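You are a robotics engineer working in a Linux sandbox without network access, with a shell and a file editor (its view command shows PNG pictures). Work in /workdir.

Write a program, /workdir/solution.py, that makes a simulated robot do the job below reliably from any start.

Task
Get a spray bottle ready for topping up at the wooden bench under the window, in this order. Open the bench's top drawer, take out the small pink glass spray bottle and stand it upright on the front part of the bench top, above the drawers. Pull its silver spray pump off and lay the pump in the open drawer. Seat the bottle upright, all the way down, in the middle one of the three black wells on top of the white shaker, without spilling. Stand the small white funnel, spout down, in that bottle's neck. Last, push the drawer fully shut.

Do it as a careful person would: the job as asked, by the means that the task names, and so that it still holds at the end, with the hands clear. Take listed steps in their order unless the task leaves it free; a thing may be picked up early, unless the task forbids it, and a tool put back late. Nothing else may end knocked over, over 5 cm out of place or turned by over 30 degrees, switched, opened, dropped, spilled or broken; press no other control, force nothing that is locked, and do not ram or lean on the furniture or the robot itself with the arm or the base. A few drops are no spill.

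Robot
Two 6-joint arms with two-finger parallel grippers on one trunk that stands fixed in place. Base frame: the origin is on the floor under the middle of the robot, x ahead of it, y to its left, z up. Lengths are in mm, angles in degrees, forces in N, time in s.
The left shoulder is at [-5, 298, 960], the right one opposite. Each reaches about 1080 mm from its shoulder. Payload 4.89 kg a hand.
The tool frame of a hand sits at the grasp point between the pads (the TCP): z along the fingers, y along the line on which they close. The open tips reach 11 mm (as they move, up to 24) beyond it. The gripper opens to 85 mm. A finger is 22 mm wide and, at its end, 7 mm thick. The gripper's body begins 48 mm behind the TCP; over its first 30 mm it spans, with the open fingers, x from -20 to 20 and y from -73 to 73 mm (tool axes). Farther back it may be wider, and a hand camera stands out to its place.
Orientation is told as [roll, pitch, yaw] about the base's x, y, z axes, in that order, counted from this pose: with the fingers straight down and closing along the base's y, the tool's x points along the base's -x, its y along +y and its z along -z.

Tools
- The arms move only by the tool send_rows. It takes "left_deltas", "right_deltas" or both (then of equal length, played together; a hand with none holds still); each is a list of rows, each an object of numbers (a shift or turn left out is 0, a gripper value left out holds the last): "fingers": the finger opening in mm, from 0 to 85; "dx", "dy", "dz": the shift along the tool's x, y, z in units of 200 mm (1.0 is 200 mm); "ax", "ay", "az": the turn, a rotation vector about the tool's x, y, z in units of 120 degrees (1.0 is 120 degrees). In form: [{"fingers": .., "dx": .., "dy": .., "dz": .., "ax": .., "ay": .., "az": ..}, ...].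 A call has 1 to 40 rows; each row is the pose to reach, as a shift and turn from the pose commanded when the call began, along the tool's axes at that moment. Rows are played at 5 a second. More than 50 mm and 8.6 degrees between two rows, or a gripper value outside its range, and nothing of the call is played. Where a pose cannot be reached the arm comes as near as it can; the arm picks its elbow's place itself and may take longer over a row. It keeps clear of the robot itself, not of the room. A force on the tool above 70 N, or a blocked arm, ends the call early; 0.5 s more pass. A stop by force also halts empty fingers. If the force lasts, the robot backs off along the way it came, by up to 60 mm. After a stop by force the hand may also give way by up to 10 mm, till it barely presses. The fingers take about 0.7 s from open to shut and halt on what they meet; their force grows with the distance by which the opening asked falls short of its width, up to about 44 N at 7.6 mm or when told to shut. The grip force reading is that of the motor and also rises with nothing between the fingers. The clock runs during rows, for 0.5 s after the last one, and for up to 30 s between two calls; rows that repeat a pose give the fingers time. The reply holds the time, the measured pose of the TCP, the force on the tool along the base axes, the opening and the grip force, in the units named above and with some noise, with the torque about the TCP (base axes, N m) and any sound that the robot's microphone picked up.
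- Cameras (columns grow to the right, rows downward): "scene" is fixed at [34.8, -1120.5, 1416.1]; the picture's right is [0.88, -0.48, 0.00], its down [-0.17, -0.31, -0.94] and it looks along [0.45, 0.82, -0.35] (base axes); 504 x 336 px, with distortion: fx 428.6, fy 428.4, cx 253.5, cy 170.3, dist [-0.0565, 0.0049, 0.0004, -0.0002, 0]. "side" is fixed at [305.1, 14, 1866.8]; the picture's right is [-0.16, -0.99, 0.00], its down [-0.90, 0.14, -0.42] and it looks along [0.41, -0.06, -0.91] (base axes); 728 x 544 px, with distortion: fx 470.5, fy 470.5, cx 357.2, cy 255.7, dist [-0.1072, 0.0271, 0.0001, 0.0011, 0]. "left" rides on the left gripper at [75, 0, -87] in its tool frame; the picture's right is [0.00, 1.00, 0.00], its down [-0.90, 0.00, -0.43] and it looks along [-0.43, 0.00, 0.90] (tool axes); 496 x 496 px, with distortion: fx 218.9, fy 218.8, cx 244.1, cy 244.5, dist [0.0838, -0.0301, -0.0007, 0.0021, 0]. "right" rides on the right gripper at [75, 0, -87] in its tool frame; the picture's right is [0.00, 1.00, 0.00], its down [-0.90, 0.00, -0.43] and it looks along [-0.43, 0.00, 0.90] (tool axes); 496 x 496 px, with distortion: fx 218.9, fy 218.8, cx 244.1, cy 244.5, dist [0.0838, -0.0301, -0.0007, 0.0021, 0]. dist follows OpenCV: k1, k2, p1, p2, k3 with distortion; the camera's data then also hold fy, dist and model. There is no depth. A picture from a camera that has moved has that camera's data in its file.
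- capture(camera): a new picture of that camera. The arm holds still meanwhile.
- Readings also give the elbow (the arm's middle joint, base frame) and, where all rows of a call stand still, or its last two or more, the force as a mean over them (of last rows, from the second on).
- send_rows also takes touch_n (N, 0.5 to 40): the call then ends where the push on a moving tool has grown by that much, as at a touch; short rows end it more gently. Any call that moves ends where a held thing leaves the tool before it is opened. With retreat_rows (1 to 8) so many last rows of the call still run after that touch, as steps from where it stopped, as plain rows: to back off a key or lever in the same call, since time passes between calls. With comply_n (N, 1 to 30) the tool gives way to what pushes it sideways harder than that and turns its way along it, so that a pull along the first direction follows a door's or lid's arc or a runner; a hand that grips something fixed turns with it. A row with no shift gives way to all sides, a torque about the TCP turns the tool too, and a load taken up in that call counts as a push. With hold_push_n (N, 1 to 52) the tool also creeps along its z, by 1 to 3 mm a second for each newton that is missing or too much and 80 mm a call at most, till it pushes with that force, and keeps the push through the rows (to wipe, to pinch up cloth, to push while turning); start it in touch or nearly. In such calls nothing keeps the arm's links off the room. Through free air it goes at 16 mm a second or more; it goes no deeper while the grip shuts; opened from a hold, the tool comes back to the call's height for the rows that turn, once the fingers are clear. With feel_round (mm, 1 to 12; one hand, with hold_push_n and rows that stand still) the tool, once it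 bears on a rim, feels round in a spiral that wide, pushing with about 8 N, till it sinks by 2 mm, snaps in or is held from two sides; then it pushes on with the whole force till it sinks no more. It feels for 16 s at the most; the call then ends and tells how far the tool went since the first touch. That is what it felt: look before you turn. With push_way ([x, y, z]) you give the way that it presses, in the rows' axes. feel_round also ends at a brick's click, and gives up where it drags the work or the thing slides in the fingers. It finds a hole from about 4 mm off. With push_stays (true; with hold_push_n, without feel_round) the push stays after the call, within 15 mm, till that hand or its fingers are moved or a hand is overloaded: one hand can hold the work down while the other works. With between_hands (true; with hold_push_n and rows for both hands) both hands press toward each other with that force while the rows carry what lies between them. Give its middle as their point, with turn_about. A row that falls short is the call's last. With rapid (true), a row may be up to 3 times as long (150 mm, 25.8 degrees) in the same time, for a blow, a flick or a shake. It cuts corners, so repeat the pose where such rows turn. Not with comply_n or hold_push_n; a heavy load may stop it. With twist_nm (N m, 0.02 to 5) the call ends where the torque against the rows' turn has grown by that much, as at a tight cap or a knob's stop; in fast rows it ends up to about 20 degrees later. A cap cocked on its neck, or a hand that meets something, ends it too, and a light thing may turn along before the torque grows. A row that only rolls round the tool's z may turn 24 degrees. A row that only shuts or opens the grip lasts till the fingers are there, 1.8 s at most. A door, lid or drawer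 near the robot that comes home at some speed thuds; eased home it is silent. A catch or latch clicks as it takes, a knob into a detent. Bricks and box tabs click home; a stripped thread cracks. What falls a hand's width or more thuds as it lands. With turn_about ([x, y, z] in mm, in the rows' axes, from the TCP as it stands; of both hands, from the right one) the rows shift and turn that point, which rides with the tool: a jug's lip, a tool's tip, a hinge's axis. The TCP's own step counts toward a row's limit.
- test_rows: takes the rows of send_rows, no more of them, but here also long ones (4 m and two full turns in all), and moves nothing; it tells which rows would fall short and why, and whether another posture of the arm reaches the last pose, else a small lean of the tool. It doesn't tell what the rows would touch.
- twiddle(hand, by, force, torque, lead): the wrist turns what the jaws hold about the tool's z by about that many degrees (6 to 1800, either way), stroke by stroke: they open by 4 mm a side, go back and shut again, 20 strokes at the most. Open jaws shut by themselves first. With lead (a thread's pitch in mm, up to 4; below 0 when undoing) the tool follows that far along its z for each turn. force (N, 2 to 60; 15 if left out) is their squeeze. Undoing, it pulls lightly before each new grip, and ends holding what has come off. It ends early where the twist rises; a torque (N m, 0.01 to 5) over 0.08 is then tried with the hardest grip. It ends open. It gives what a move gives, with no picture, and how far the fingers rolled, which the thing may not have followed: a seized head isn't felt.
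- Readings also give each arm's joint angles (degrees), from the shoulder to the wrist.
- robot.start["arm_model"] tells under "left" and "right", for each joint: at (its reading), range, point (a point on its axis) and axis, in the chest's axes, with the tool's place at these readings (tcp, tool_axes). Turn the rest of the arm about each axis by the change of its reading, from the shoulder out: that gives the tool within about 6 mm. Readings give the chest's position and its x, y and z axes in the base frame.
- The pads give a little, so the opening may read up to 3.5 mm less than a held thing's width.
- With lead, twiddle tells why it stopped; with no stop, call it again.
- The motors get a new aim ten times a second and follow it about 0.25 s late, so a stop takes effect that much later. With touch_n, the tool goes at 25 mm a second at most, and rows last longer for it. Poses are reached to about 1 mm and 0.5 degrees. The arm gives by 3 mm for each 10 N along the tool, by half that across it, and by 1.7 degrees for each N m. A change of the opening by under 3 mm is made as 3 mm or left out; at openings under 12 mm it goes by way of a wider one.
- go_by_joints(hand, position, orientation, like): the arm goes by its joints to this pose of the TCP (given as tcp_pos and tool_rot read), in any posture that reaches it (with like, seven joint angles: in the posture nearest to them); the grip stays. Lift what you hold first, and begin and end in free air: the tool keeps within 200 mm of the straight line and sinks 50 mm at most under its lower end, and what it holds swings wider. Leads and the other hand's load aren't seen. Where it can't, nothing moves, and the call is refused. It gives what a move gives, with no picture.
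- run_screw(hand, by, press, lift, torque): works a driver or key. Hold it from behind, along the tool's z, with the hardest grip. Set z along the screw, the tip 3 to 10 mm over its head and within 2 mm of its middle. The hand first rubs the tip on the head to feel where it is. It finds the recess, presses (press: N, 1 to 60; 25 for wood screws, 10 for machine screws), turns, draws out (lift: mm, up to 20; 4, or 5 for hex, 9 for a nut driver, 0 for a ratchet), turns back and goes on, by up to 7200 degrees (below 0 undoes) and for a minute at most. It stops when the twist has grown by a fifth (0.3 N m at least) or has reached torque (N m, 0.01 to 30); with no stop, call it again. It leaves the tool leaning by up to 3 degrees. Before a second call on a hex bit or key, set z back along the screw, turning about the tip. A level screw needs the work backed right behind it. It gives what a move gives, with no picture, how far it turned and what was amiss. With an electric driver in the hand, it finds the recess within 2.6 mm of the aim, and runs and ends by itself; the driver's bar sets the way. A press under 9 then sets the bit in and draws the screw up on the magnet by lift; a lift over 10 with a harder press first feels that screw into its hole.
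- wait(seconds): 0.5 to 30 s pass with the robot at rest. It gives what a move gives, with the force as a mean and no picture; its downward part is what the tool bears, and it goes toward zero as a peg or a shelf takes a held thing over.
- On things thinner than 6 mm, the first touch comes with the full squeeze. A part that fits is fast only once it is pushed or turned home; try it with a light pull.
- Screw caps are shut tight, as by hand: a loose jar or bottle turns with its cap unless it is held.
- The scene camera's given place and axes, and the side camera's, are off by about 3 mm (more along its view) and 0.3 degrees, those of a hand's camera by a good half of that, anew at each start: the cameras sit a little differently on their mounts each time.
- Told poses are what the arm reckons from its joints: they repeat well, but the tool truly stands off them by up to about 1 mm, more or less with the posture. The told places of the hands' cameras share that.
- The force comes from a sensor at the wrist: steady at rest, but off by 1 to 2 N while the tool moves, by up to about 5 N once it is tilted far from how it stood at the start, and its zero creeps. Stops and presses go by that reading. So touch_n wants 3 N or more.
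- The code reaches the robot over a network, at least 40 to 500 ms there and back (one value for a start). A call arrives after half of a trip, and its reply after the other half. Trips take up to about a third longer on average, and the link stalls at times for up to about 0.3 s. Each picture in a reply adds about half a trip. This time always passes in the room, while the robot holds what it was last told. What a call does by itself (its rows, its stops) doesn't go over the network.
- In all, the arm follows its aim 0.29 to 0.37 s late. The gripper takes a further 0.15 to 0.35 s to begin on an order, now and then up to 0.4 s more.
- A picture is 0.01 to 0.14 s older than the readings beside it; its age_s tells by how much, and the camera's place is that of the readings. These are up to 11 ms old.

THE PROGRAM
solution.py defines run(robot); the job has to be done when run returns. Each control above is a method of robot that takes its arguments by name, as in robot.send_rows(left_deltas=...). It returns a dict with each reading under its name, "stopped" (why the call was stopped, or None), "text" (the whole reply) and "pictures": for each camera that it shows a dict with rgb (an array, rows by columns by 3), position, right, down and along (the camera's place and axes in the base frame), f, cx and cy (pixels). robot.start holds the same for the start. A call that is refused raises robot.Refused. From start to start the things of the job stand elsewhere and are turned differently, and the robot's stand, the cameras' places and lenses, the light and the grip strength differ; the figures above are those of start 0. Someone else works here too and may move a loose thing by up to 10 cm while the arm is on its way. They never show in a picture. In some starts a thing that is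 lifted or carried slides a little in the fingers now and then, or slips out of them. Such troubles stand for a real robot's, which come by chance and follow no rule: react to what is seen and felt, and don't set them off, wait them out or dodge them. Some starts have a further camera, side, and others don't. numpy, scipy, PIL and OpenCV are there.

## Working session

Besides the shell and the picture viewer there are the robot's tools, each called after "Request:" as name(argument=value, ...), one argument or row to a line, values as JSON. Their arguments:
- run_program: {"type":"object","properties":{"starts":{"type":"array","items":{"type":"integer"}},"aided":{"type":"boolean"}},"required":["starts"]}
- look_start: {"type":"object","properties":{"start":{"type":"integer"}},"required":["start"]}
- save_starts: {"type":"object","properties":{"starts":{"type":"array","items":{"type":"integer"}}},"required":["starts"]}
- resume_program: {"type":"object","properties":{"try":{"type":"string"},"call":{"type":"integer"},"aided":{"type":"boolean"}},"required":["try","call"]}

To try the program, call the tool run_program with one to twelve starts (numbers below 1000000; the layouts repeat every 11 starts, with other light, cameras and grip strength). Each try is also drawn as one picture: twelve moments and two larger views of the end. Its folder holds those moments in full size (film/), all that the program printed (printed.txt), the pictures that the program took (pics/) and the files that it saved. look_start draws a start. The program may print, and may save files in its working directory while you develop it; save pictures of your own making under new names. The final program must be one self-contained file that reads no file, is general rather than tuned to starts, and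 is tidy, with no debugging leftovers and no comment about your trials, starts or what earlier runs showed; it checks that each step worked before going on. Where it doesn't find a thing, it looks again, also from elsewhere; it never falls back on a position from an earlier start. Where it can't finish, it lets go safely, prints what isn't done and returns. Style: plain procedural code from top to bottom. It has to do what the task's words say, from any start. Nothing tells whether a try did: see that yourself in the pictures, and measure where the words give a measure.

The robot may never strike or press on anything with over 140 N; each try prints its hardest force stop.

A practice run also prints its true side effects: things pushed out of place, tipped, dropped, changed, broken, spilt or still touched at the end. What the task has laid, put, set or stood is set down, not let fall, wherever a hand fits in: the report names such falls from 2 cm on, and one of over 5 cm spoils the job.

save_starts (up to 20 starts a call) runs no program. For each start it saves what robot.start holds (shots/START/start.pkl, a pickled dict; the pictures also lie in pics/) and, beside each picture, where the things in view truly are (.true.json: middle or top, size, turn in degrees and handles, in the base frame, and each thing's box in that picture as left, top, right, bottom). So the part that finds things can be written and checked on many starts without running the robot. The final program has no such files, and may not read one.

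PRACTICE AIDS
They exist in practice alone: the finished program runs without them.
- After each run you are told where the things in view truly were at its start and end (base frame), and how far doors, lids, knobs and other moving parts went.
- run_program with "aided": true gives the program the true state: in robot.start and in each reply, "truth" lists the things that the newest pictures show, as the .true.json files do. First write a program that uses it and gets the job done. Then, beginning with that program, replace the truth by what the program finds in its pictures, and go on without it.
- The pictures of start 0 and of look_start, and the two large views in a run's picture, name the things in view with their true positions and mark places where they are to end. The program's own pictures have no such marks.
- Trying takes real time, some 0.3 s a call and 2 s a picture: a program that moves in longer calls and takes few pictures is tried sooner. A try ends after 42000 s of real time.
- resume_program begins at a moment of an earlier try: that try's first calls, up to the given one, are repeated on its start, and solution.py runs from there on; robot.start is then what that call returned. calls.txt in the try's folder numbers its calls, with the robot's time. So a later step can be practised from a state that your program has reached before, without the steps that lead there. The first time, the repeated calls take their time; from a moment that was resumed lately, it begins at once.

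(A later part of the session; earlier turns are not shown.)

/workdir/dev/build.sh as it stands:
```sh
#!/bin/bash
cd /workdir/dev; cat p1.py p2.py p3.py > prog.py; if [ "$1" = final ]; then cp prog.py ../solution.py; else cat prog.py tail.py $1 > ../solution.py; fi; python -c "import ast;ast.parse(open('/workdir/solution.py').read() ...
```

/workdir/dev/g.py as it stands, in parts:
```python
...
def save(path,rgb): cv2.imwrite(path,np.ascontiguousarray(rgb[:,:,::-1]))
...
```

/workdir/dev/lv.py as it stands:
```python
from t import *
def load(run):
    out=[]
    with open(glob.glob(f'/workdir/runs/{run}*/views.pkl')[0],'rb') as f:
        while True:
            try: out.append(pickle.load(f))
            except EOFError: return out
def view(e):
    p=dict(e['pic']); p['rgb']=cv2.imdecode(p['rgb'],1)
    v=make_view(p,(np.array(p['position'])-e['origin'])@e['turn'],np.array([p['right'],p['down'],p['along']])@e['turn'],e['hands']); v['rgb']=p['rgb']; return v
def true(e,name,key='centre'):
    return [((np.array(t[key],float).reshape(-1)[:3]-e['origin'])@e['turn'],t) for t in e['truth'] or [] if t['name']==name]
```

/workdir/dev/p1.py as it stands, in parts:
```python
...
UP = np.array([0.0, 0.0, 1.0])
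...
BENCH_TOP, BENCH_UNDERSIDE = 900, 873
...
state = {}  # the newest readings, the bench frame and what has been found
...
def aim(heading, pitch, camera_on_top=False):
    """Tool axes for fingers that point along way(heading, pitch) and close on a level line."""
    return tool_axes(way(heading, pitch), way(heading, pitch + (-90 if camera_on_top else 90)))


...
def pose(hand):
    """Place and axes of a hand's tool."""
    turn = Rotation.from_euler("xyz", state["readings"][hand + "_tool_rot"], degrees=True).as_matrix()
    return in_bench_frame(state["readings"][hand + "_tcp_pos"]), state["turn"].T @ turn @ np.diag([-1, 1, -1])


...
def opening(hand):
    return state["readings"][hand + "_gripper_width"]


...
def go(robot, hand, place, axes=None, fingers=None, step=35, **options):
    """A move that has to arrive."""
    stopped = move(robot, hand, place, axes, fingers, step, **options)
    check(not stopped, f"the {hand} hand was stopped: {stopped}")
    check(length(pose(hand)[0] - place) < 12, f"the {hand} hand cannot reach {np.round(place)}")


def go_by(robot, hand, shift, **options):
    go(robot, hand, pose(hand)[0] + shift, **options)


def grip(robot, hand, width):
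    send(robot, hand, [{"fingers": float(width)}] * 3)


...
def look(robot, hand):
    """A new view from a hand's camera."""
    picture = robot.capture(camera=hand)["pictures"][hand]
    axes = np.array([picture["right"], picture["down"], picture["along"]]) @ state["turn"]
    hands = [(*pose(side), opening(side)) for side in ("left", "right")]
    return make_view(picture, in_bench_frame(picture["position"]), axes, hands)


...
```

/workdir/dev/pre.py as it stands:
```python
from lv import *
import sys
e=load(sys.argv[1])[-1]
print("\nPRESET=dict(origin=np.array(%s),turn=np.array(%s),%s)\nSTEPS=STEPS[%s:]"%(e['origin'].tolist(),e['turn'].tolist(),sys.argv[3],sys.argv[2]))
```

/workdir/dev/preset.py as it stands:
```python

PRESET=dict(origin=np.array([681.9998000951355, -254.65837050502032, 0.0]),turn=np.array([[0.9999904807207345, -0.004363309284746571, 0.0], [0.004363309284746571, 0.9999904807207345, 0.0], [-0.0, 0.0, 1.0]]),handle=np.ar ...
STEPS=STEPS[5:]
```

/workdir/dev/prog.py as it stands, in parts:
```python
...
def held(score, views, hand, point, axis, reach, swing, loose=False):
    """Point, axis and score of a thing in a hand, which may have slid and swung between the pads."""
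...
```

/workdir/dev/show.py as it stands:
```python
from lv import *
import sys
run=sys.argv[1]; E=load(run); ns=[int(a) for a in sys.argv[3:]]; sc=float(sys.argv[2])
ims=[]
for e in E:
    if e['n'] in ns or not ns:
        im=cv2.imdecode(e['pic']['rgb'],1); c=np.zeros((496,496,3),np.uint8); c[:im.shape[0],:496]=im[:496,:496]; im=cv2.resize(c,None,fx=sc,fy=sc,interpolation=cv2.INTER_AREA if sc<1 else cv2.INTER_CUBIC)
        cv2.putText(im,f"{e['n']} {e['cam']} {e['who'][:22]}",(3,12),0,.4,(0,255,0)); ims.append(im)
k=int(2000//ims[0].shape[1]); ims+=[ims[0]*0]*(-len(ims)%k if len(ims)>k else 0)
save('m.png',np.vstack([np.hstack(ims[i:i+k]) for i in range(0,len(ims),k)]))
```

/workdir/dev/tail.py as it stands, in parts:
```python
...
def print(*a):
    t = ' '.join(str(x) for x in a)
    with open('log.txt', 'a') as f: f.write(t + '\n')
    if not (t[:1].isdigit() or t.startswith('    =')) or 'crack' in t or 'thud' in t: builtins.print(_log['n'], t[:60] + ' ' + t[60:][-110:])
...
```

```bash
cd /workdir/runs && head -24 015_start4/log.txt | cut -c1-200; cd ../dev; python show.py 015_start4 1 16 21 23 27
```

```text
1 park<find_bench<open_drawer r t2.8 [ 200.2 -357.7 1219.3] F[-0.1  0.1 -0.2] w85.2/0.1 >> ["right hand out of reach, approached as far as the arm can: row 10 (row 10: the arm would meet the robot's b
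2 park<find_bench<open_drawer r t6.2 [ 400.  -560.2 1250.1] F[-0.9 -0.5  0.5] w85.2/0.1
3 find_bench<open_drawer l t8.3 [ 439.9    0.3 1180.2] F[-0.3  0.3  0.3] w85.2/0.1
4 find_bench<open_drawer PIC left funnel [739. 140. 926.] y-98.0 t0
5 find_bench<open_drawer l t11.9 [ 420.2 -200.  1119.1] F[0.1 0.4 0.7] w85.2/0.1
6 find_bench<open_drawer PIC left funnel [739. 140. 926.] y-98.0 t0 | flacon [ 740. -370.  937.] y-180.0 t0
    = best_fit find_bench<open_drawer [ 654.  -250.2  798.     0.2] score 0.60 (1.6s)
7 see_handle<take_handle<open_drawer l t18.7 [-94.   44.7 892.5] F[-1.7 -0.5  0.8] w26.4/0.0
8 see_handle<take_handle<open_drawer PIC left handle [-16.    0.2 798. ] now 0.0 | funnel [ 65.3 390.  926. ] y-98.0 t0
    = best_fit see_handle<take_handle<open_drawer [-15.3   2.2 798.    0. ] score 0.67 (0.0s)
9 take_handle<open_drawer l t21.4 [-43.5  31.2 832.8] F[-1.6 -0.9  0.5] w26.4/0.0
10 take_handle<open_drawer l t24.5 [-20.8  17.7 803.5] F[-1.3 -0.8  0.3] w26.4/0.0
11 grip<take_handle<open_drawer l t26.4 [-20.5  17.3 803.3] F[-3.4 -0.4  0.6] w9.6/40.4
12 slide_drawer<open_drawer l t34.6 [-342.7   18.5  803.5] F[ 7.3 -2.6  2. ] w9.6/41.0
13 grip<leave_handle<open_drawer l t36.9 [-342.6   18.5  803.5] F[-1.3 -0.5  0.1] w26.4/0.1
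14 back_off<leave_handle<open_drawer l t39.3 [-376.5   35.6  839. ] F[-1.3 -0.4  0.3] w26.4/0.1
15 see_handle<open_drawer l t40.8 [-411.4   44.6  891.2] F[-1.2 -0.8 -0.2] w26.4/0.0
16 see_handle<open_drawer PIC left handle [-338.     1.3  798. ] now 322.4 | flacon [-16.1 -17.8 754. ] y180.0 t0 | funnel [ 65.3 390.  926. ] y-98.0 t0 | y pump [-16.1 -17.8 769. ] y180.0 t0
    = best_fit see_handle<open_drawer [-337.3    3.5  798.     0. ] score 0.73 (0.0s)
17 open_drawer l t44.4 [-356.3  200.2 1047.6] F[-1.2 -1.  -0.3] w26.0/0.0
18 park<open_drawer l t45.8 [-357.1  200.2 1080. ] F[-1.5 -0.9  0.2] w26.4/0.1
19 park<open_drawer l t50.3 [-272.2  531.6 1200. ] F[ 0.  -0.6  0.3] w85.2/0.1
20 drawer_views<find_bottle<bottle_at_front r t54.3 [-111.1  -80.   954.6] F[ 0.1 -1.3  0.3] w85.2/0.1
21 drawer_views<find_bottle<bottle_at_front PIC right flacon [-16.1 -17.8 754. ] y180.0 t0 | funnel [ 65.3 390.  926. ] y-98.0 t0 | y pump [-16.1 -17.8 769. ] y180.0 t0
```

View /workdir/dev/m.png

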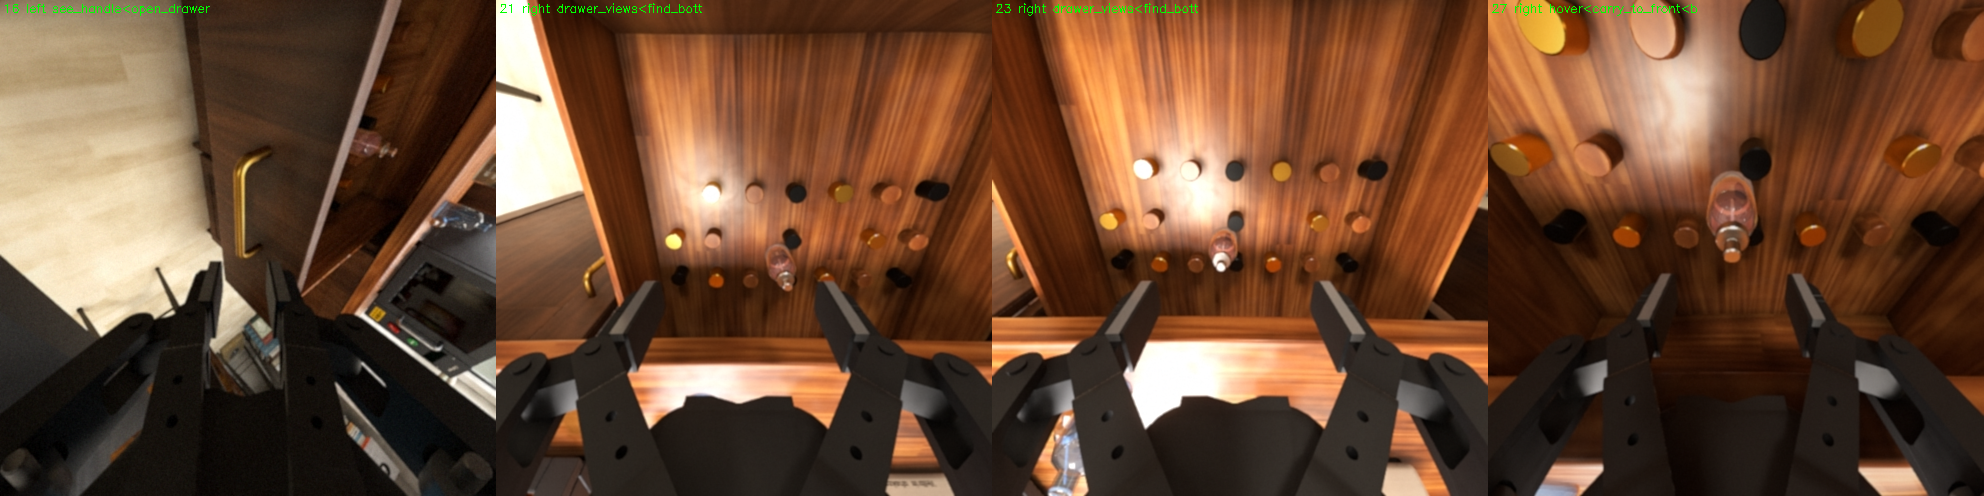

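```bash
cd /workdir/dev; grep -h "stopped in row" ../runs/015_start4/log.txt | cut -c1-110;  for s in 2 3 4 5 7 9; do grep -h -m1 "drawer_views<find_bottle<bottle_at_front PIC" ../runs/015_start$s/log.txt | cut -c1-100; grep -m1 "best_fit find_bench" ../runs/015_start$s/log.txt;  grep -m1 "PIC left handle" ../runs/015_start$s/log.txt | cut -c1-100; done; python - <<'E'
from lv import *
ims=[]
for run,n in (('015_start4',30),('015_start4',32),('015_start2',67),('015_start2',68)):
    e=[e for e in load(run) if e['n']==n][0]; im=cv2.imdecode(e['pic']['rgb'],1); print(im.shape)
    c=np.zeros((496,504,3),np.uint8); c[:im.shape[0],:im.shape[1]]=im; ims.append(cv2.resize(c,None,fx=1.5,fy=1.5,interpolation=cv2.INTER_CUBIC))
save('m.png',np.vstack([np.hstack(ims[:2]),np.hstack(ims[2:])]))
E
```

```text
29 carry_to_front<bottle_at_front<stand_bottle r t70.3 [-23.2 -17.1 796.1] F[-1.6  0.4 -1. ] w64.4/0.2 >> ["st
TROUBLE stand_bottle the right hand was stopped: stopped in row 7 (right hand): the force on the tool changed 
46 carry_to_front<bottle_at_front<stand_bottle r t103.3 [-24.  -18.2 793.6] F[ 0.3  0.8 -1. ] w64.4/0.0 >> ["s
TROUBLE stand_bottle the right hand was stopped: stopped in row 7 (right hand): the force on the tool changed 
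63 carry_to_front<bottle_at_front<stand_bottle r t136.7 [-23.7 -17.9 791.6] F[-0.5  0.1 -0.7] w64.4/0.1 >> ["s
TROUBLE stand_bottle the right hand was stopped: stopped in row 8 (right hand): the force on the tool changed 
21 drawer_views<find_bottle<bottle_at_front PIC right flacon [-141.7  -15.6  754. ] y-180.0 t0 | fun
    = best_fit find_bench<open_drawer [ 605.5 -201.2  798.     0.6] score 0.69 (1.6s)
8 see_handle<take_handle<open_drawer PIC left handle [-17.5   1.2 798. ] now 0.0 | funnel [ 87.4 292
34 drawer_views<find_bottle<bottle_at_front PIC right flacon [-113.3  -17.   754. ] y180.0 t0 | funn
    = best_fit find_bench<open_drawer [ 608.2 -200.8  798.     0.1] score 0.66 (1.5s)
21 see_handle<take_handle<open_drawer PIC left handle [-20.2   0.7 798. ] now 0.0 | funnel [ 43.5 33
21 drawer_views<find_bottle<bottle_at_front PIC right flacon [-16.1 -17.8 754. ] y180.0 t0 | funnel 
    = best_fit find_bench<open_drawer [ 654.  -250.2  798.     0.2] score 0.60 (1.6s)
8 see_handle<take_handle<open_drawer PIC left handle [-16.    0.2 798. ] now 0.0 | funnel [ 65.3 390
21 drawer_views<find_bottle<bottle_at_front PIC right flacon [-152.6  -16.5  754. ] y-180.0 t0 | fun
    = best_fit find_bench<open_drawer [ 560.5 -250.8  798.     0.3] score 0.68 (1.6s)
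8 see_handle<take_handle<open_drawer PIC left handle [-22.5   0.8 798. ] now 0.0 | funnel [ 42.6 392
21 drawer_views<find_bottle<bottle_at_front PIC right flacon [-115.8  -16.3  754. ] y180.0 t0 | funn
    = best_fit find_bench<open_drawer [ 657.8 -251.5  798.     0.1] score 0.67 (1.6s)
8 see_handle<take_handle<open_drawer PIC left handle [-19.7   1.5 798. ] now 0.0 | funnel [ 47.1 399
(496, 496, 3)
(336, 504, 3)
(496, 496, 3)
(336, 504, 3)
```

View /workdir/dev/m.png

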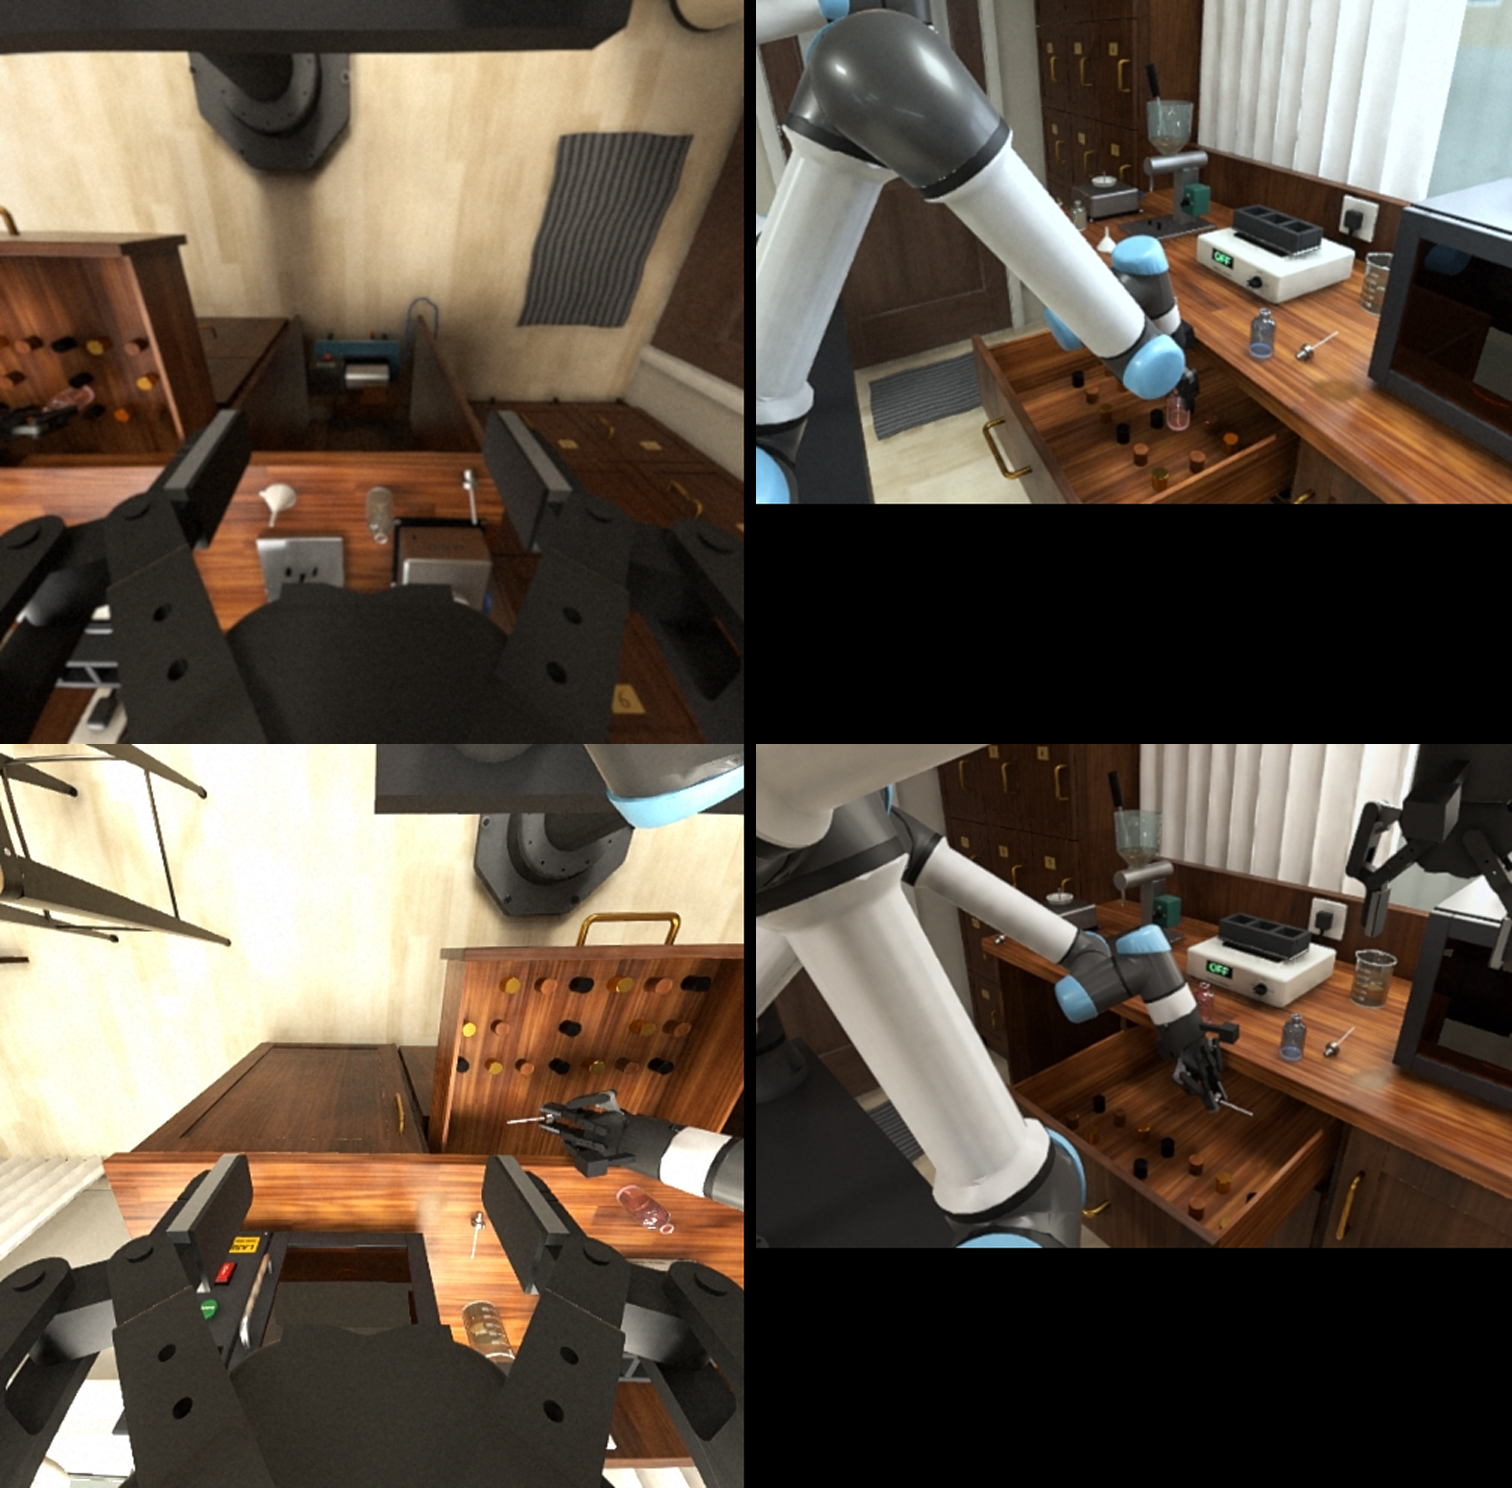

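```bash
cd /workdir/runs; grep -l crack */printed.txt */log.txt 2>/dev/null; for r in 007 008 009 010 011; do echo == $r; grep -i -E "crack|w4[3-9]\.|grip.*4[3-9]\.[0-9]" ${r}_*/printed.txt | head -12 | cut -c1-200; done; echo; grep -E "grip<hand_over" 013*/log.txt 014*/log.txt | cut -c1-190; grep -E "tab_heading" 01[345]*/log.txt; grep -m1 "take_funnel<place_funnel PIC" 015_start9/log.txt | cut -c1-200; python - <<'E'
import json,glob
for f in glob.glob('/workdir/shots/0/pics/*.true.json'):
    for t in json.load(open(f))['things']:
        if 'funnel' in t['name'] or 'top closure' in t['name']: print(t)
E
```

```text
007_start0/printed.txt
009_start0/printed.txt
015_start9/log.txt
== 007
grip l t 22.8 [604.4, -182.1, 803.8] F [0.0, 0.5, 1.4] w 9.6 43.9 q [41, 52, 0, 92, 187, 98, -60]
grip r t 54.9 [529.6, -218.4, 770.7] F [-0.3, -0.2, 0.7] w 40.0 43.2 q [8, 26, 0, 122, 147, 90, 8]
grip r t 77.7 [673.8, -143.5, 927.6] F [-2.1, -2.8, -1.4] w 39.1 43.0 q [2, 36, 0, 123, 221, 60, -15]
grip l t 88.4 [680.5, -131.0, 983.1] F [1.0, 1.3, 0.0] w 23.6 43.7 q [19, 40, 0, 81, 146, 39, -59]
grip r t 97.9 [673.8, -143.4, 927.6] F [-1.6, -2.8, -0.9] w 70.0 0.1 q [2, 36, 0, 123, 221, 60, -15]
grip r t 138.9 [670.4, -141.7, 957.8] F [-1.1, -1.6, -2.2] w 39.1 43.1 q [14, 32, 0, 122, 218, 94, 2]
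grip l t 174.1 [718.4, 229.6, 953.7] F [-1.0, 0.1, 1.7] w 7.6 43.1 q [7, 23, 0, 98, 140, 96, 16]
grip r t 193.4 [710.0, -43.5, 988.5] F [-1.6, -3.1, 0.6] w 44.4 0.1 q [5, 31, 0, 88, 125, 40, 98]
   >> ['heard: crack', 'stopped in row 2 (right hand): the held thing left the tool; the commanded pose is now the measured one']
grip l t 245.2 [287.7, -181.9, 804.3] F [-2.3, 1.2, 0.4] w 9.6 43.8 q [66, 41, 0, 116, 195, 115, -39]
== 008
grip r t 192.9 [709.5, -42.6, 988.2] F [-1.9, -3.2, 0.8] w 49.2 0.1 q [5, 31, 0, 88, 125, 40, 98]
grip r t 197.2 [709.6, -42.6, 988.2] F [-1.6, -3.6, 0.9] w 48.4 0.0 q [5, 31, 0, 88, 125, 40, 98]
grip r t 201.3 [709.6, -42.7, 988.2] F [-1.8, -3.2, 1.0] w 48.4 0.1 q [5, 31, 0, 88, 125, 40, 98]
grip r t 205.4 [709.7, -42.7, 988.2] F [-1.1, -3.4, 1.0] w 48.0 1.6 q [5, 31, 0, 88, 125, 40, 98]
grip r t 209.7 [709.7, -42.8, 988.2] F [-1.7, -3.3, 0.5] w 48.0 3.6 q [5, 31, 0, 88, 125, 40, 98]
grip r t 213.7 [709.8, -42.8, 988.2] F [-1.7, -3.2, 1.1] w 48.0 4.2 q [5, 31, 0, 88, 125, 40, 98]
grip r t 217.8 [709.8, -42.8, 988.2] F [-1.1, -3.2, 0.3] w 48.0 8.5 q [5, 31, 0, 88, 125, 40, 98]
grip r t 221.9 [709.8, -42.9, 988.3] F [-2.1, -3.6, 1.1] w 48.0 8.9 q [5, 31, 0, 88, 125, 40, 98]
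grip r t 226.0 [709.8, -42.9, 988.3] F [-1.8, -3.3, 0.6] w 47.2 9.8 q [5, 31, 0, 88, 125, 40, 98]
grip r t 230.1 [709.8, -42.9, 988.3] F [-1.9, -3.0, 0.6] w 47.2 10.5 q [5, 31, 0, 88, 125, 40, 98]
grip r t 232.7 [709.8, -43.0, 988.3] F [-1.9, -3.1, 1.0] w 54.4 0.0 q [5, 31, 0, 88, 125, 40, 98]
grip r t 234.0 [709.8, -43.0, 988.3] F [-1.8, -3.3, 0.6] w 46.8 10.4 q [5, 31, 0, 88, 125, 40, 98]
== 009
54 40 42.8 13.0 ['heard: crack']
== 010
grip r t 194.4 [709.7, -42.9, 988.2] F [-1.4, -3.6, 0.9] w 48.0 5.8 q [5, 31, 0, 88, 125, 40, 98]
== 011

015_start3/log.txt:    = tab_heading take_funnel<place_funnel 144.0 (0.0s)
015_start9/log.txt:    = tab_heading take_funnel<place_funnel 44.0 (0.0s)
103 find_funnel<take_funnel<place_funnel PIC left flacon [ 289.4   89.8 1021. ] y179.0 t0 | funnel [ 47.1 399.4 926. ] y41.0 t0
{'name': 'top closure drawer', 'centre': [843.0, -200.0, 756.0], 'handles': [[609.0, -200.0, 798.0]], 'moves': 'slides', 'axis': [-1.0, 0.0, 0.0], 'now': 0.0, 'shut_open': [0.0, 354.0], 'box': [325, 284, 508, 326]}
{'name': 'funnel', 'centre': [723.0, 230.0, 926.0], 'size': [57.0, 48.0, 52.0], 'yaw': -170.0, 'tilt': 0, 'foot_top_z': [900.0, 953.0], 'box': [222, 268, 244, 291]}
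{'name': 'top closure drawer', 'centre': [843.0, -200.0, 756.0], 'handles': [[609.0, -200.0, 798.0]], 'moves': 'slides', 'axis': [-1.0, 0.0, 0.0], 'now': 0.0, 'shut_open': [0.0, 354.0], 'box': [247, 188, 343, 308]}
{'name': 'funnel', 'centre': [723.0, 230.0, 926.0], 'size': [57.0, 48.0, 52.0], 'yaw': -170.0, 'tilt': 0, 'foot_top_z': [900.0, 953.0], 'box': [235, 141, 248, 158]}
{'name': 'top closure drawer', 'centre': [843.0, -200.0, 756.0], 'handles': [[609.0, -200.0, 798.0]], 'moves': 'slides', 'axis': [-1.0, 0.0, 0.0], 'now': 0.0, 'shut_open': [0.0, 354.0], 'box': [185, 221, 373, 242]}
{'name': 'funnel', 'centre': [723.0, 230.0, 926.0], 'size': [57.0, 48.0, 52.0], 'yaw': -170.0, 'tilt': 0, 'foot_top_z': [900.0, 953.0], 'box': [454, 273, 489, 301]}
{'name': 'top closure drawer', 'centre': [843.0, -200.0, 756.0], 'handles': [[609.0, -200.0, 798.0]], 'moves': 'slides', 'axis': [-1.0, 0.0, 0.0], 'now': 0.0, 'shut_open': [0.0, 354.0], 'box': [31, 258, 225, 288]}
{'name': 'funnel', 'centre': [723.0, 230.0, 926.0], 'size': [57.0, 48.0, 52.0], 'yaw': -170.0, 'tilt': 0, 'foot_top_z': [900.0, 953.0], 'box': [287, 315, 307, 344]}grep: 013*/log.txt: No such file or directory
grep: 014*/log.txt: No such file or directory
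```

```bash
cd /workdir/runs; cat 009_start0/printed.txt | cut -c1-150 | head -30; tail -22 009_start0/solution.py; echo; grep -E "hand_over|tab_head" 013*/printed.txt 014*/printed.txt | grep -E "grip|tab" | cut -c1-190; grep -E "^(10[5-9]|11[0-6]) " 015_start9/log.txt | cut -c1-170
```

```text
54 46 48.0 5.8 []
75 46 48.0 8.0 []
54 43 45.1 10.3 []
54 42 45.1 11.4 []
54 41 44.4 12.3 []
54 40 42.8 13.0 ['heard: crack']
54 38 40.8 14.2 []
54 35 38.9 16.3 []
        rows=rows_to(h,p,Q,fingers,step,turn)
        r=note(robot.send_rows(**{h+'_deltas':rows[:40]},**kw))
        if len(rows)<=40 or r['stopped']: break
    show('move',h); return r
def shift(robot,h,d,**kw): return move(robot,h,pose(h)[0]+d,None,**kw)
def grip(robot,h,w):
    r=note(robot.send_rows(**{h+'_deltas':[{'fingers':w}]*2})); show('grip',h); return r
def truth(r,name): return [t for t in r.get('truth',[]) if t['name']==name]
def look(robot,c):
    r=note(robot.capture(camera=c))
    for t in r.get('truth',[]):
        if t['name'] in('funnel','spray pump','spray flacon') and abs(t['centre'][1]-S['O'][1]-150)<260 and not (t['name']!='funnel' and abs(t['centre'][1]-S['O'][1]+150)<50): print('      true',t['name'],t['centre'],t['yaw'],t['tilt'])
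    return r
CAM=np.array([75,0,-87.])
def cam_at(C,Q): return np.asarray(C,float)-Q@CAM
def way(az,el): a,p=np.radians([az,el]); return np.array([np.cos(a)*np.cos(p),np.sin(a)*np.cos(p),-np.sin(p)])
def run(robot):
    note(robot.start); S['O']=np.array([630,-200,0])
    def g(w):
        r=note(robot.send_rows(right_deltas=[{'fingers':w}]*3)); return r
    for a,w in ((54,46),(75,46),(54,43),(54,42),(54,41),(54,40),(54,38),(54,35)):
        g(a); r=g(w); print(a,w,r['right_gripper_width'],r['right_gripper_force'],[l[:60] for l in r['text'].split('\n') if 'heard' in l or 'stopped' in l])

013_start1/printed.txt:    = tab_heading take_funnel<place_funnel 36.0 (0.0s)
014_start1/printed.txt:    = tab_heading take_funnel<place_funnel 36.0 (0.0s)
014_start1/printed.txt:    = tab_heading take_funnel<place_funnel 36.0 (0.0s)
014_start1/printed.txt:39 grip<hand_over<place_funnel r t332.1 [ 85.7 162.6 987.8] F[-1.   0.9 -1.4] w55.2/0.1 other F[ 2.6  2.3 -2.4] w7.6/17.9
014_start1/printed.txt:40 grip<hand_over<place_funnel r t333.9 [ 85.7 162.6 987.8] F[-1.4  0.4 -1.1] w51.2/0.1 other F[ 2.3  2.1 -2.1] w7.6/17.7
014_start1/printed.txt:41 grip<hand_over<place_funnel r t335.4 [ 85.6 162.6 987.8] F[-1.8  0.8 -0.9] w47.2/0.1 other F[ 3.1  2.4 -2.5] w7.6/17.6
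014_start1/printed.txt:42 grip<hand_over<place_funnel r t337.0 [ 85.5 162.5 987.8] F[-2.   0.6 -0.8] w46.8/5.4 other F[ 3.1  2.5 -2.3] w7.6/17.8
014_start1/printed.txt:43 grip<hand_over<place_funnel l t339.0 [ 85.3 213.5 996.4] F[ 2.4  2.2 -2.2] w13.2/0.1 other F[-1.1  0.8 -0.9] w45.6/2.4
014_start1/printed.txt:44 grip<hand_over<place_funnel l t341.0 [ 85.4 213.5 996.4] F[ 2.4  2.2 -2.1] w26.0/0.1 other F[-1.3  0.9 -0.8] w45.6/2.6
105 find_funnel<take_funnel<place_funnel PIC left flacon [ 289.4   89.8 1021. ] y179.0 t0 | funnel [ 47.1 399.4 926. ] y41.0 t0
106 hover<take_funnel<place_funnel l t242.4 [  44.1  398.  1034.9] F[ 0.4 -0.2  0.3] w40.3/0.1
107 hover<take_funnel<place_funnel PIC left flacon [ 289.4   89.8 1021. ] y179.0 t0 | funnel [ 47.1 399.4 926. ] y41.0 t0
108 take_funnel<place_funnel PIC left flacon [ 289.4   89.8 1021. ] y179.0 t0 | funnel [ 47.1 399.4 926. ] y41.0 t0
109 take_funnel<place_funnel l t246.2 [ 31.6 384.1 996.8] F[ 0.4 -1.3 -1. ] w40.3/0.1
110 take_funnel<place_funnel PIC left flacon [ 289.4   89.8 1021. ] y179.0 t0 | funnel [ 47.1 399.4 926. ] y41.0 t0
111 take_funnel<place_funnel l t249.7 [ 41.8 394.7 954.3] F[ 0.1 -1.3 -0.8] w40.3/0.1
112 grip<take_funnel<place_funnel l t251.5 [ 41.9 394.6 954.4] F[ 0.1 -1.5 -1.1] w14.4/0.1
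113 grip<take_funnel<place_funnel l t253.6 [ 41.9 394.6 954.4] F[ 0.1 -1.3 -1. ] w7.6/35.7
114 hand_over<place_funnel l t256.0 [  41.4  395.  1024.1] F[ 0.6 -0.8 -1.2] w7.6/35.3
115 hand_over<place_funnel l t258.8 [  49.6  259.3 1040. ] F[-0.1 -0.2 -0.1] w7.6/35.6
116 hand_over<place_funnel l t263.4 [  84.5  233.9 1026.1] F[2.8 3.6 2.6] w7.6/35.2
```

```bash
cd /workdir/dev; python show.py 015_start9 2 120 121 128 129; grep -E "^(12[7-9]|13[0-6]) " ../runs/015_start9/log.txt | cut -c1-330; grep -B6 -A3 crack ../runs/007_start0/printed.txt | cut -c1-150
```

```text
127 grip<hand_over<place_funnel r t282.6 [ 85.5 161.8 988.9] F[-1.4 -2.8 -0.6] w44.3/0.0 other F[3.1 3.6 2.6] w6.5/32.1 >> ['heard: crack', 'stopped in row 3 (right hand): the held thing left the tool; the commanded pose is now the measured one']
128  PIC left flacon [ 289.4   89.8 1021. ] y179.0 t0 | funnel [ 85.7 185.3 985. ] y58.0 t83
129  PIC right flacon [ 289.4   89.8 1021. ] y179.0 t0 | funnel [ 85.7 185.3 985. ] y58.0 t83
130  PIC scene flacon [ 289.4   89.8 1021. ] y179.0 t0 | funnel [ 85.7 185.3 985. ] y58.0 t83
131 grip<clear_hands l t285.6 [ 85.2 213.1 995.4] F[3.1 3.4 2.7] w25.9/0.2 other F[-1.4 -2.5 -0.5] w44.3/0.1 >> ['heard: thud']
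132 clear_hands l t287.8 [  84.9  258.3 1027.3] F[3.1 3.5 2.3] w25.9/0.1 other F[-1.7 -3.3 -1.1] w44.3/0.1
133 park<clear_hands l t289.2 [  80.5  258.7 1079.3] F[3.3 3.4 2.4] w25.9/0.1 other F[-2.1 -3.6 -0.6] w44.3/0.1
134 park<clear_hands l t293.9 [-277.7  532.1 1200.2] F[ 0.4 -0.2  0.1] w85.3/0.1 other F[-1.6 -2.8 -0.3] w44.3/0.0
135 grip<clear_hands r t295.9 [ 85.5 161.8 989. ] F[-1.7 -2.6 -0.5] w59.8/0.1
136 clear_hands r t298.1 [  85.3  120.9 1027.4] F[-2.4 -3.4 -0.9] w59.8/0.0
      true spray flacon [921.0, -109.0, 1021.0] 179.0 0
      true funnel [710.0, -15.0, 988.0] -88.0 85
move r t 191.2 [709.8, -42.8, 987.9] F [-2.1, -3.2, 0.5] w 75.1 0.1 q [5, 31, 0, 88, 125, 40, 98]
      true spray flacon [921.0, -109.0, 1021.0] 179.0 0
      true funnel [710.0, -15.0, 988.0] -88.0 85
grip r t 193.4 [710.0, -43.5, 988.5] F [-1.6, -3.1, 0.6] w 44.4 0.1 q [5, 31, 0, 88, 125, 40, 98]
   >> ['heard: crack', 'stopped in row 2 (right hand): the held thing left the tool; the commanded pose is now the measured one']
      true spray flacon [921.0, -109.0, 1021.0] 179.0 0
      true funnel [710.0, -15.0, 988.0] -86.0 85
grip l t 195.3 [710.0, 12.3, 994.3] F [0.8, -0.7, -0.4] w 30.0 0.1 q [5, 35, 0, 90, 135, 26, 100]
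```

View /workdir/dev/m.png

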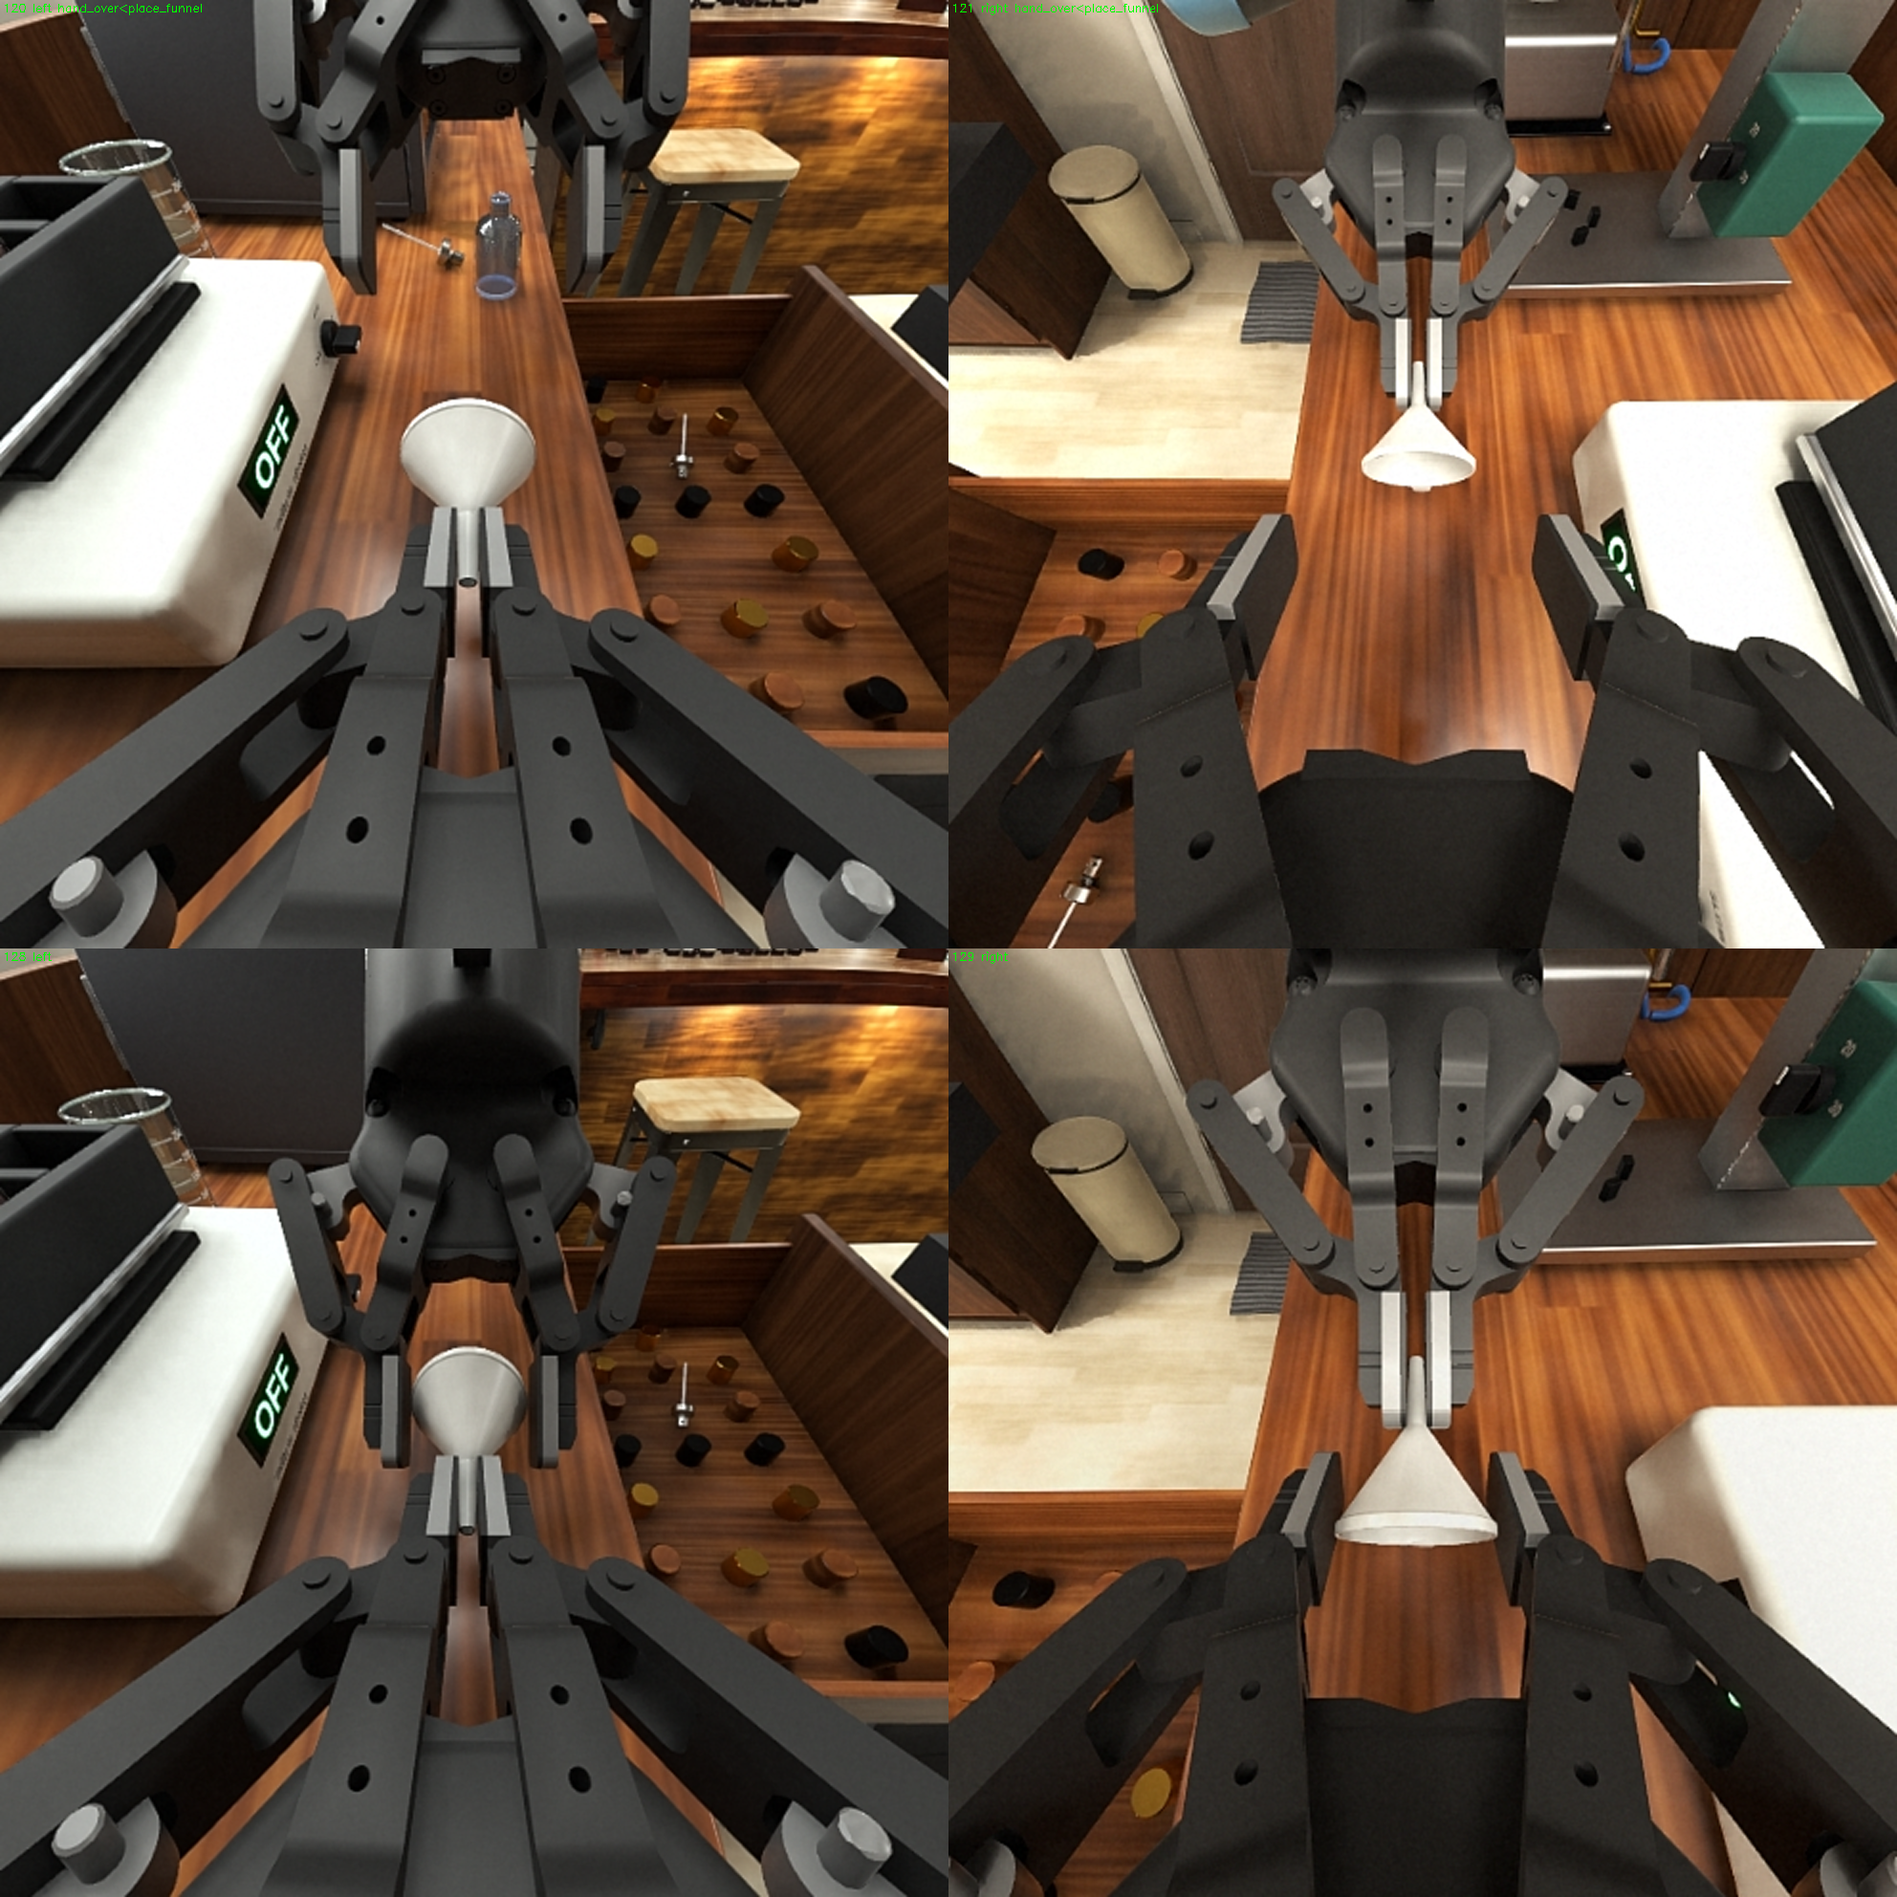

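```bash
cd /workdir/dev; python pre.py 015_start9 0 "handle=np.array([-339.,0,798])" > preset.py; cat >> preset.py <<'E'
def exp(robot):
    mouth=np.array([44.0,396.6,900])
    grip(robot,'left',14); grip(robot,'left',5.5)
    place, axes = pose("left")
    mouth,axis=((mouth - place) @ axes) * (1, 0, 1), UP @ axes
    meeting, giving = np.array([85.0, 160.0, BENCH_TOP + 85]), aim(-90, 25, True)
    go_by(robot, "left", 70 * UP, step=15)
    go(robot, "left", (50, 260, 1040), aim(0, 90))
    go(robot, "left", meeting - giving @ mouth + (0, 20, 30), giving)
    go(robot, "left", meeting - giving @ mouth, giving)
    taking = aim(90, 38, True)
    go(robot, "right", meeting + (-30, -130, 150), aim(90, 60, True), 70)
    go(robot, "right", meeting - 70 * taking[:, 2] + 10 * UP, taking)
    views = [look(robot, "left"), look(robot, "right")]
    mouth, axis, value = held(funnel_score, views, "left", meeting, giving @ axis, 10, 20)
    taking = aim(90, 45 - np.degrees(np.arcsin(axis[2])), True)
    mouth[0] = pose("left")[0][0]
    go(robot, "right", mouth + axis - 30 * taking[:, 2], taking, 62)
    go(robot, "right", mouth + axis, taking, step=8)
    for w in (46,44.5,43,42,41,40,38,36,33,30):
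        for width in (54, w+4, w): grip(robot, "right", width)
        builtins.print(w, opening('right'), state['readings']['right_gripper_force'], opening('left'), state['readings']['left_gripper_force'])
        if 'crack' in state['readings']['text']: break
STEPS=(exp,)
E
./build.sh preset.py; grep -E "standing<take_funnel" ../runs/015_start9/log.txt
```

```text
    = best_fit standing<take_funnel<place_funnel [ 44.6 397.8 900. ] score 0.82 (0.0s)
    = best_fit standing<take_funnel<place_funnel [ 44.6 397.2 900. ] score 0.69 (0.0s)
```

Request:
resume_program(
  try="runs/015_start9",
  call=111,
  aided=true,
)

```text
start 9: the program ran to its end; ended at 291 s after 21 calls; force stops 0; side effects: small funnel broken; small funnel is still touched; picture: runs/016_start9/film.png
truly, at the start (base frame, mm): top closure drawer middle [893.0, -250.0, 756.0], slid to 0.0 (shut 0.0, open 354.0); bottling bench front top [760.0, -120.0, 900.0], turned -90.0 degrees; shaker middle well top [970.0, -160.0, 984.0], turned -90.0 degrees; funnel middle [725.0, 148.0, 926.0], turned 41.0 degrees; laser engraver door middle [819.0, -641.0, 1039.0], turned to 0.0 degrees (shut 0.0, open 110.0); spray flacon middle [740.0, -370.0, 937.0], turned 180.0 degrees; spray pump middle [809.0, -423.0, 919.0], turned -90.0 degrees; laser engraver start button middle [805.0, -815.0, 1050.0], slid to -0.0 (shut 0.0, open 3.0); laser engraver power switch middle [806.0, -815.0, 995.0], turned to -10.0 degrees (shut -10.0, open 10.0)
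truly, at the end (base frame, mm): top closure drawer middle [576.0, -250.0, 756.0], slid to 316.8 (shut 0.0, open 354.0); spray flacon middle [968.0, -161.0, 1021.0], turned 179.0 degrees; bottling bench front top [760.0, -120.0, 900.0], turned -90.0 degrees; top closure drawer inside top [560.0, -250.0, 717.0], turned -90.0 degrees; shaker middle well top [970.0, -160.0, 984.0], turned -90.0 degrees; funnel middle [764.0, -66.0, 985.0], turned 49.0 degrees; shaker speed dial middle [850.0, -235.0, 938.0], turned to 0.0 degrees (shut 0.0, open 180.0); shaker tray middle [970.0, -160.0, 997.0], slid to -0.0 (shut 0.0, open 12.0); shaker middle [970.0, -160.0, 935.0], turned -90.0 degrees; piston filler dose dial middle [950.0, 125.0, 985.0], turned to 90.0 degrees (shut 0.0, open 180.0); piston filler middle [930.0, 170.0, 1060.0], turned -90.0 degrees; spray flacon middle [740.0, -370.0, 937.0], turned 180.0 degrees; spare cap middle [599.0, -71.0, 731.0], turned 180.0 degrees; spare cap middle [598.0, -130.0, 731.0], turned 180.0 degrees; spare cap middle [599.0, -190.0, 731.0], turned 180.0 degrees; spray pump middle [809.0, -423.0, 919.0], turned -90.0 degrees
truly, parts that move: top closure drawer slides from 0 (shut) to 354 (open) mm: 0 at the start, 0 to 316.8 on the way, 316.8 at the end; laser engraver door turns from 0 (shut) to 110 (open) degrees: 0 at the start, 0 to 0 on the way, 0 at the end; laser engraver start button slides from 0 (shut) to 3 (open) mm: -0 at the start, -0 to -0 on the way, -0 at the end; laser engraver power switch turns from -10 (shut) to 10 (open) degrees: -10 at the start, -10 to -10 on the way, -10 at the end; shaker speed dial turns from 0 (shut) to 180 (open) degrees: 0 at the start, 0 to 0 on the way, 0 at the end; shaker tray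 slides from 0 (shut) to 12 (open) mm: 0 at the start, 0 to 0 on the way, -0 at the end; middle closure drawer slides from 0 (shut) to 354 (open) mm: 0 at the start, 0 to 0 on the way, 0 at the end; piston filler dose dial turns from 0 (shut) to 180 (open) degrees: 90 at the start, 90 to 90 on the way, 90 at the end
46 46.8 2.4 7.6 10.4
44.5 45.7 2.4 7.2 8.9
21 21 grip<exp r t291.2 [ 85.7 161.6 988.7] F[-1.6 -3.5  0. ] w k', 'stopped in row 3 (right hand): the held thing left the tool; the commanded pose is now the measured one']
43 47.5 2.4 6.5 6.0
```

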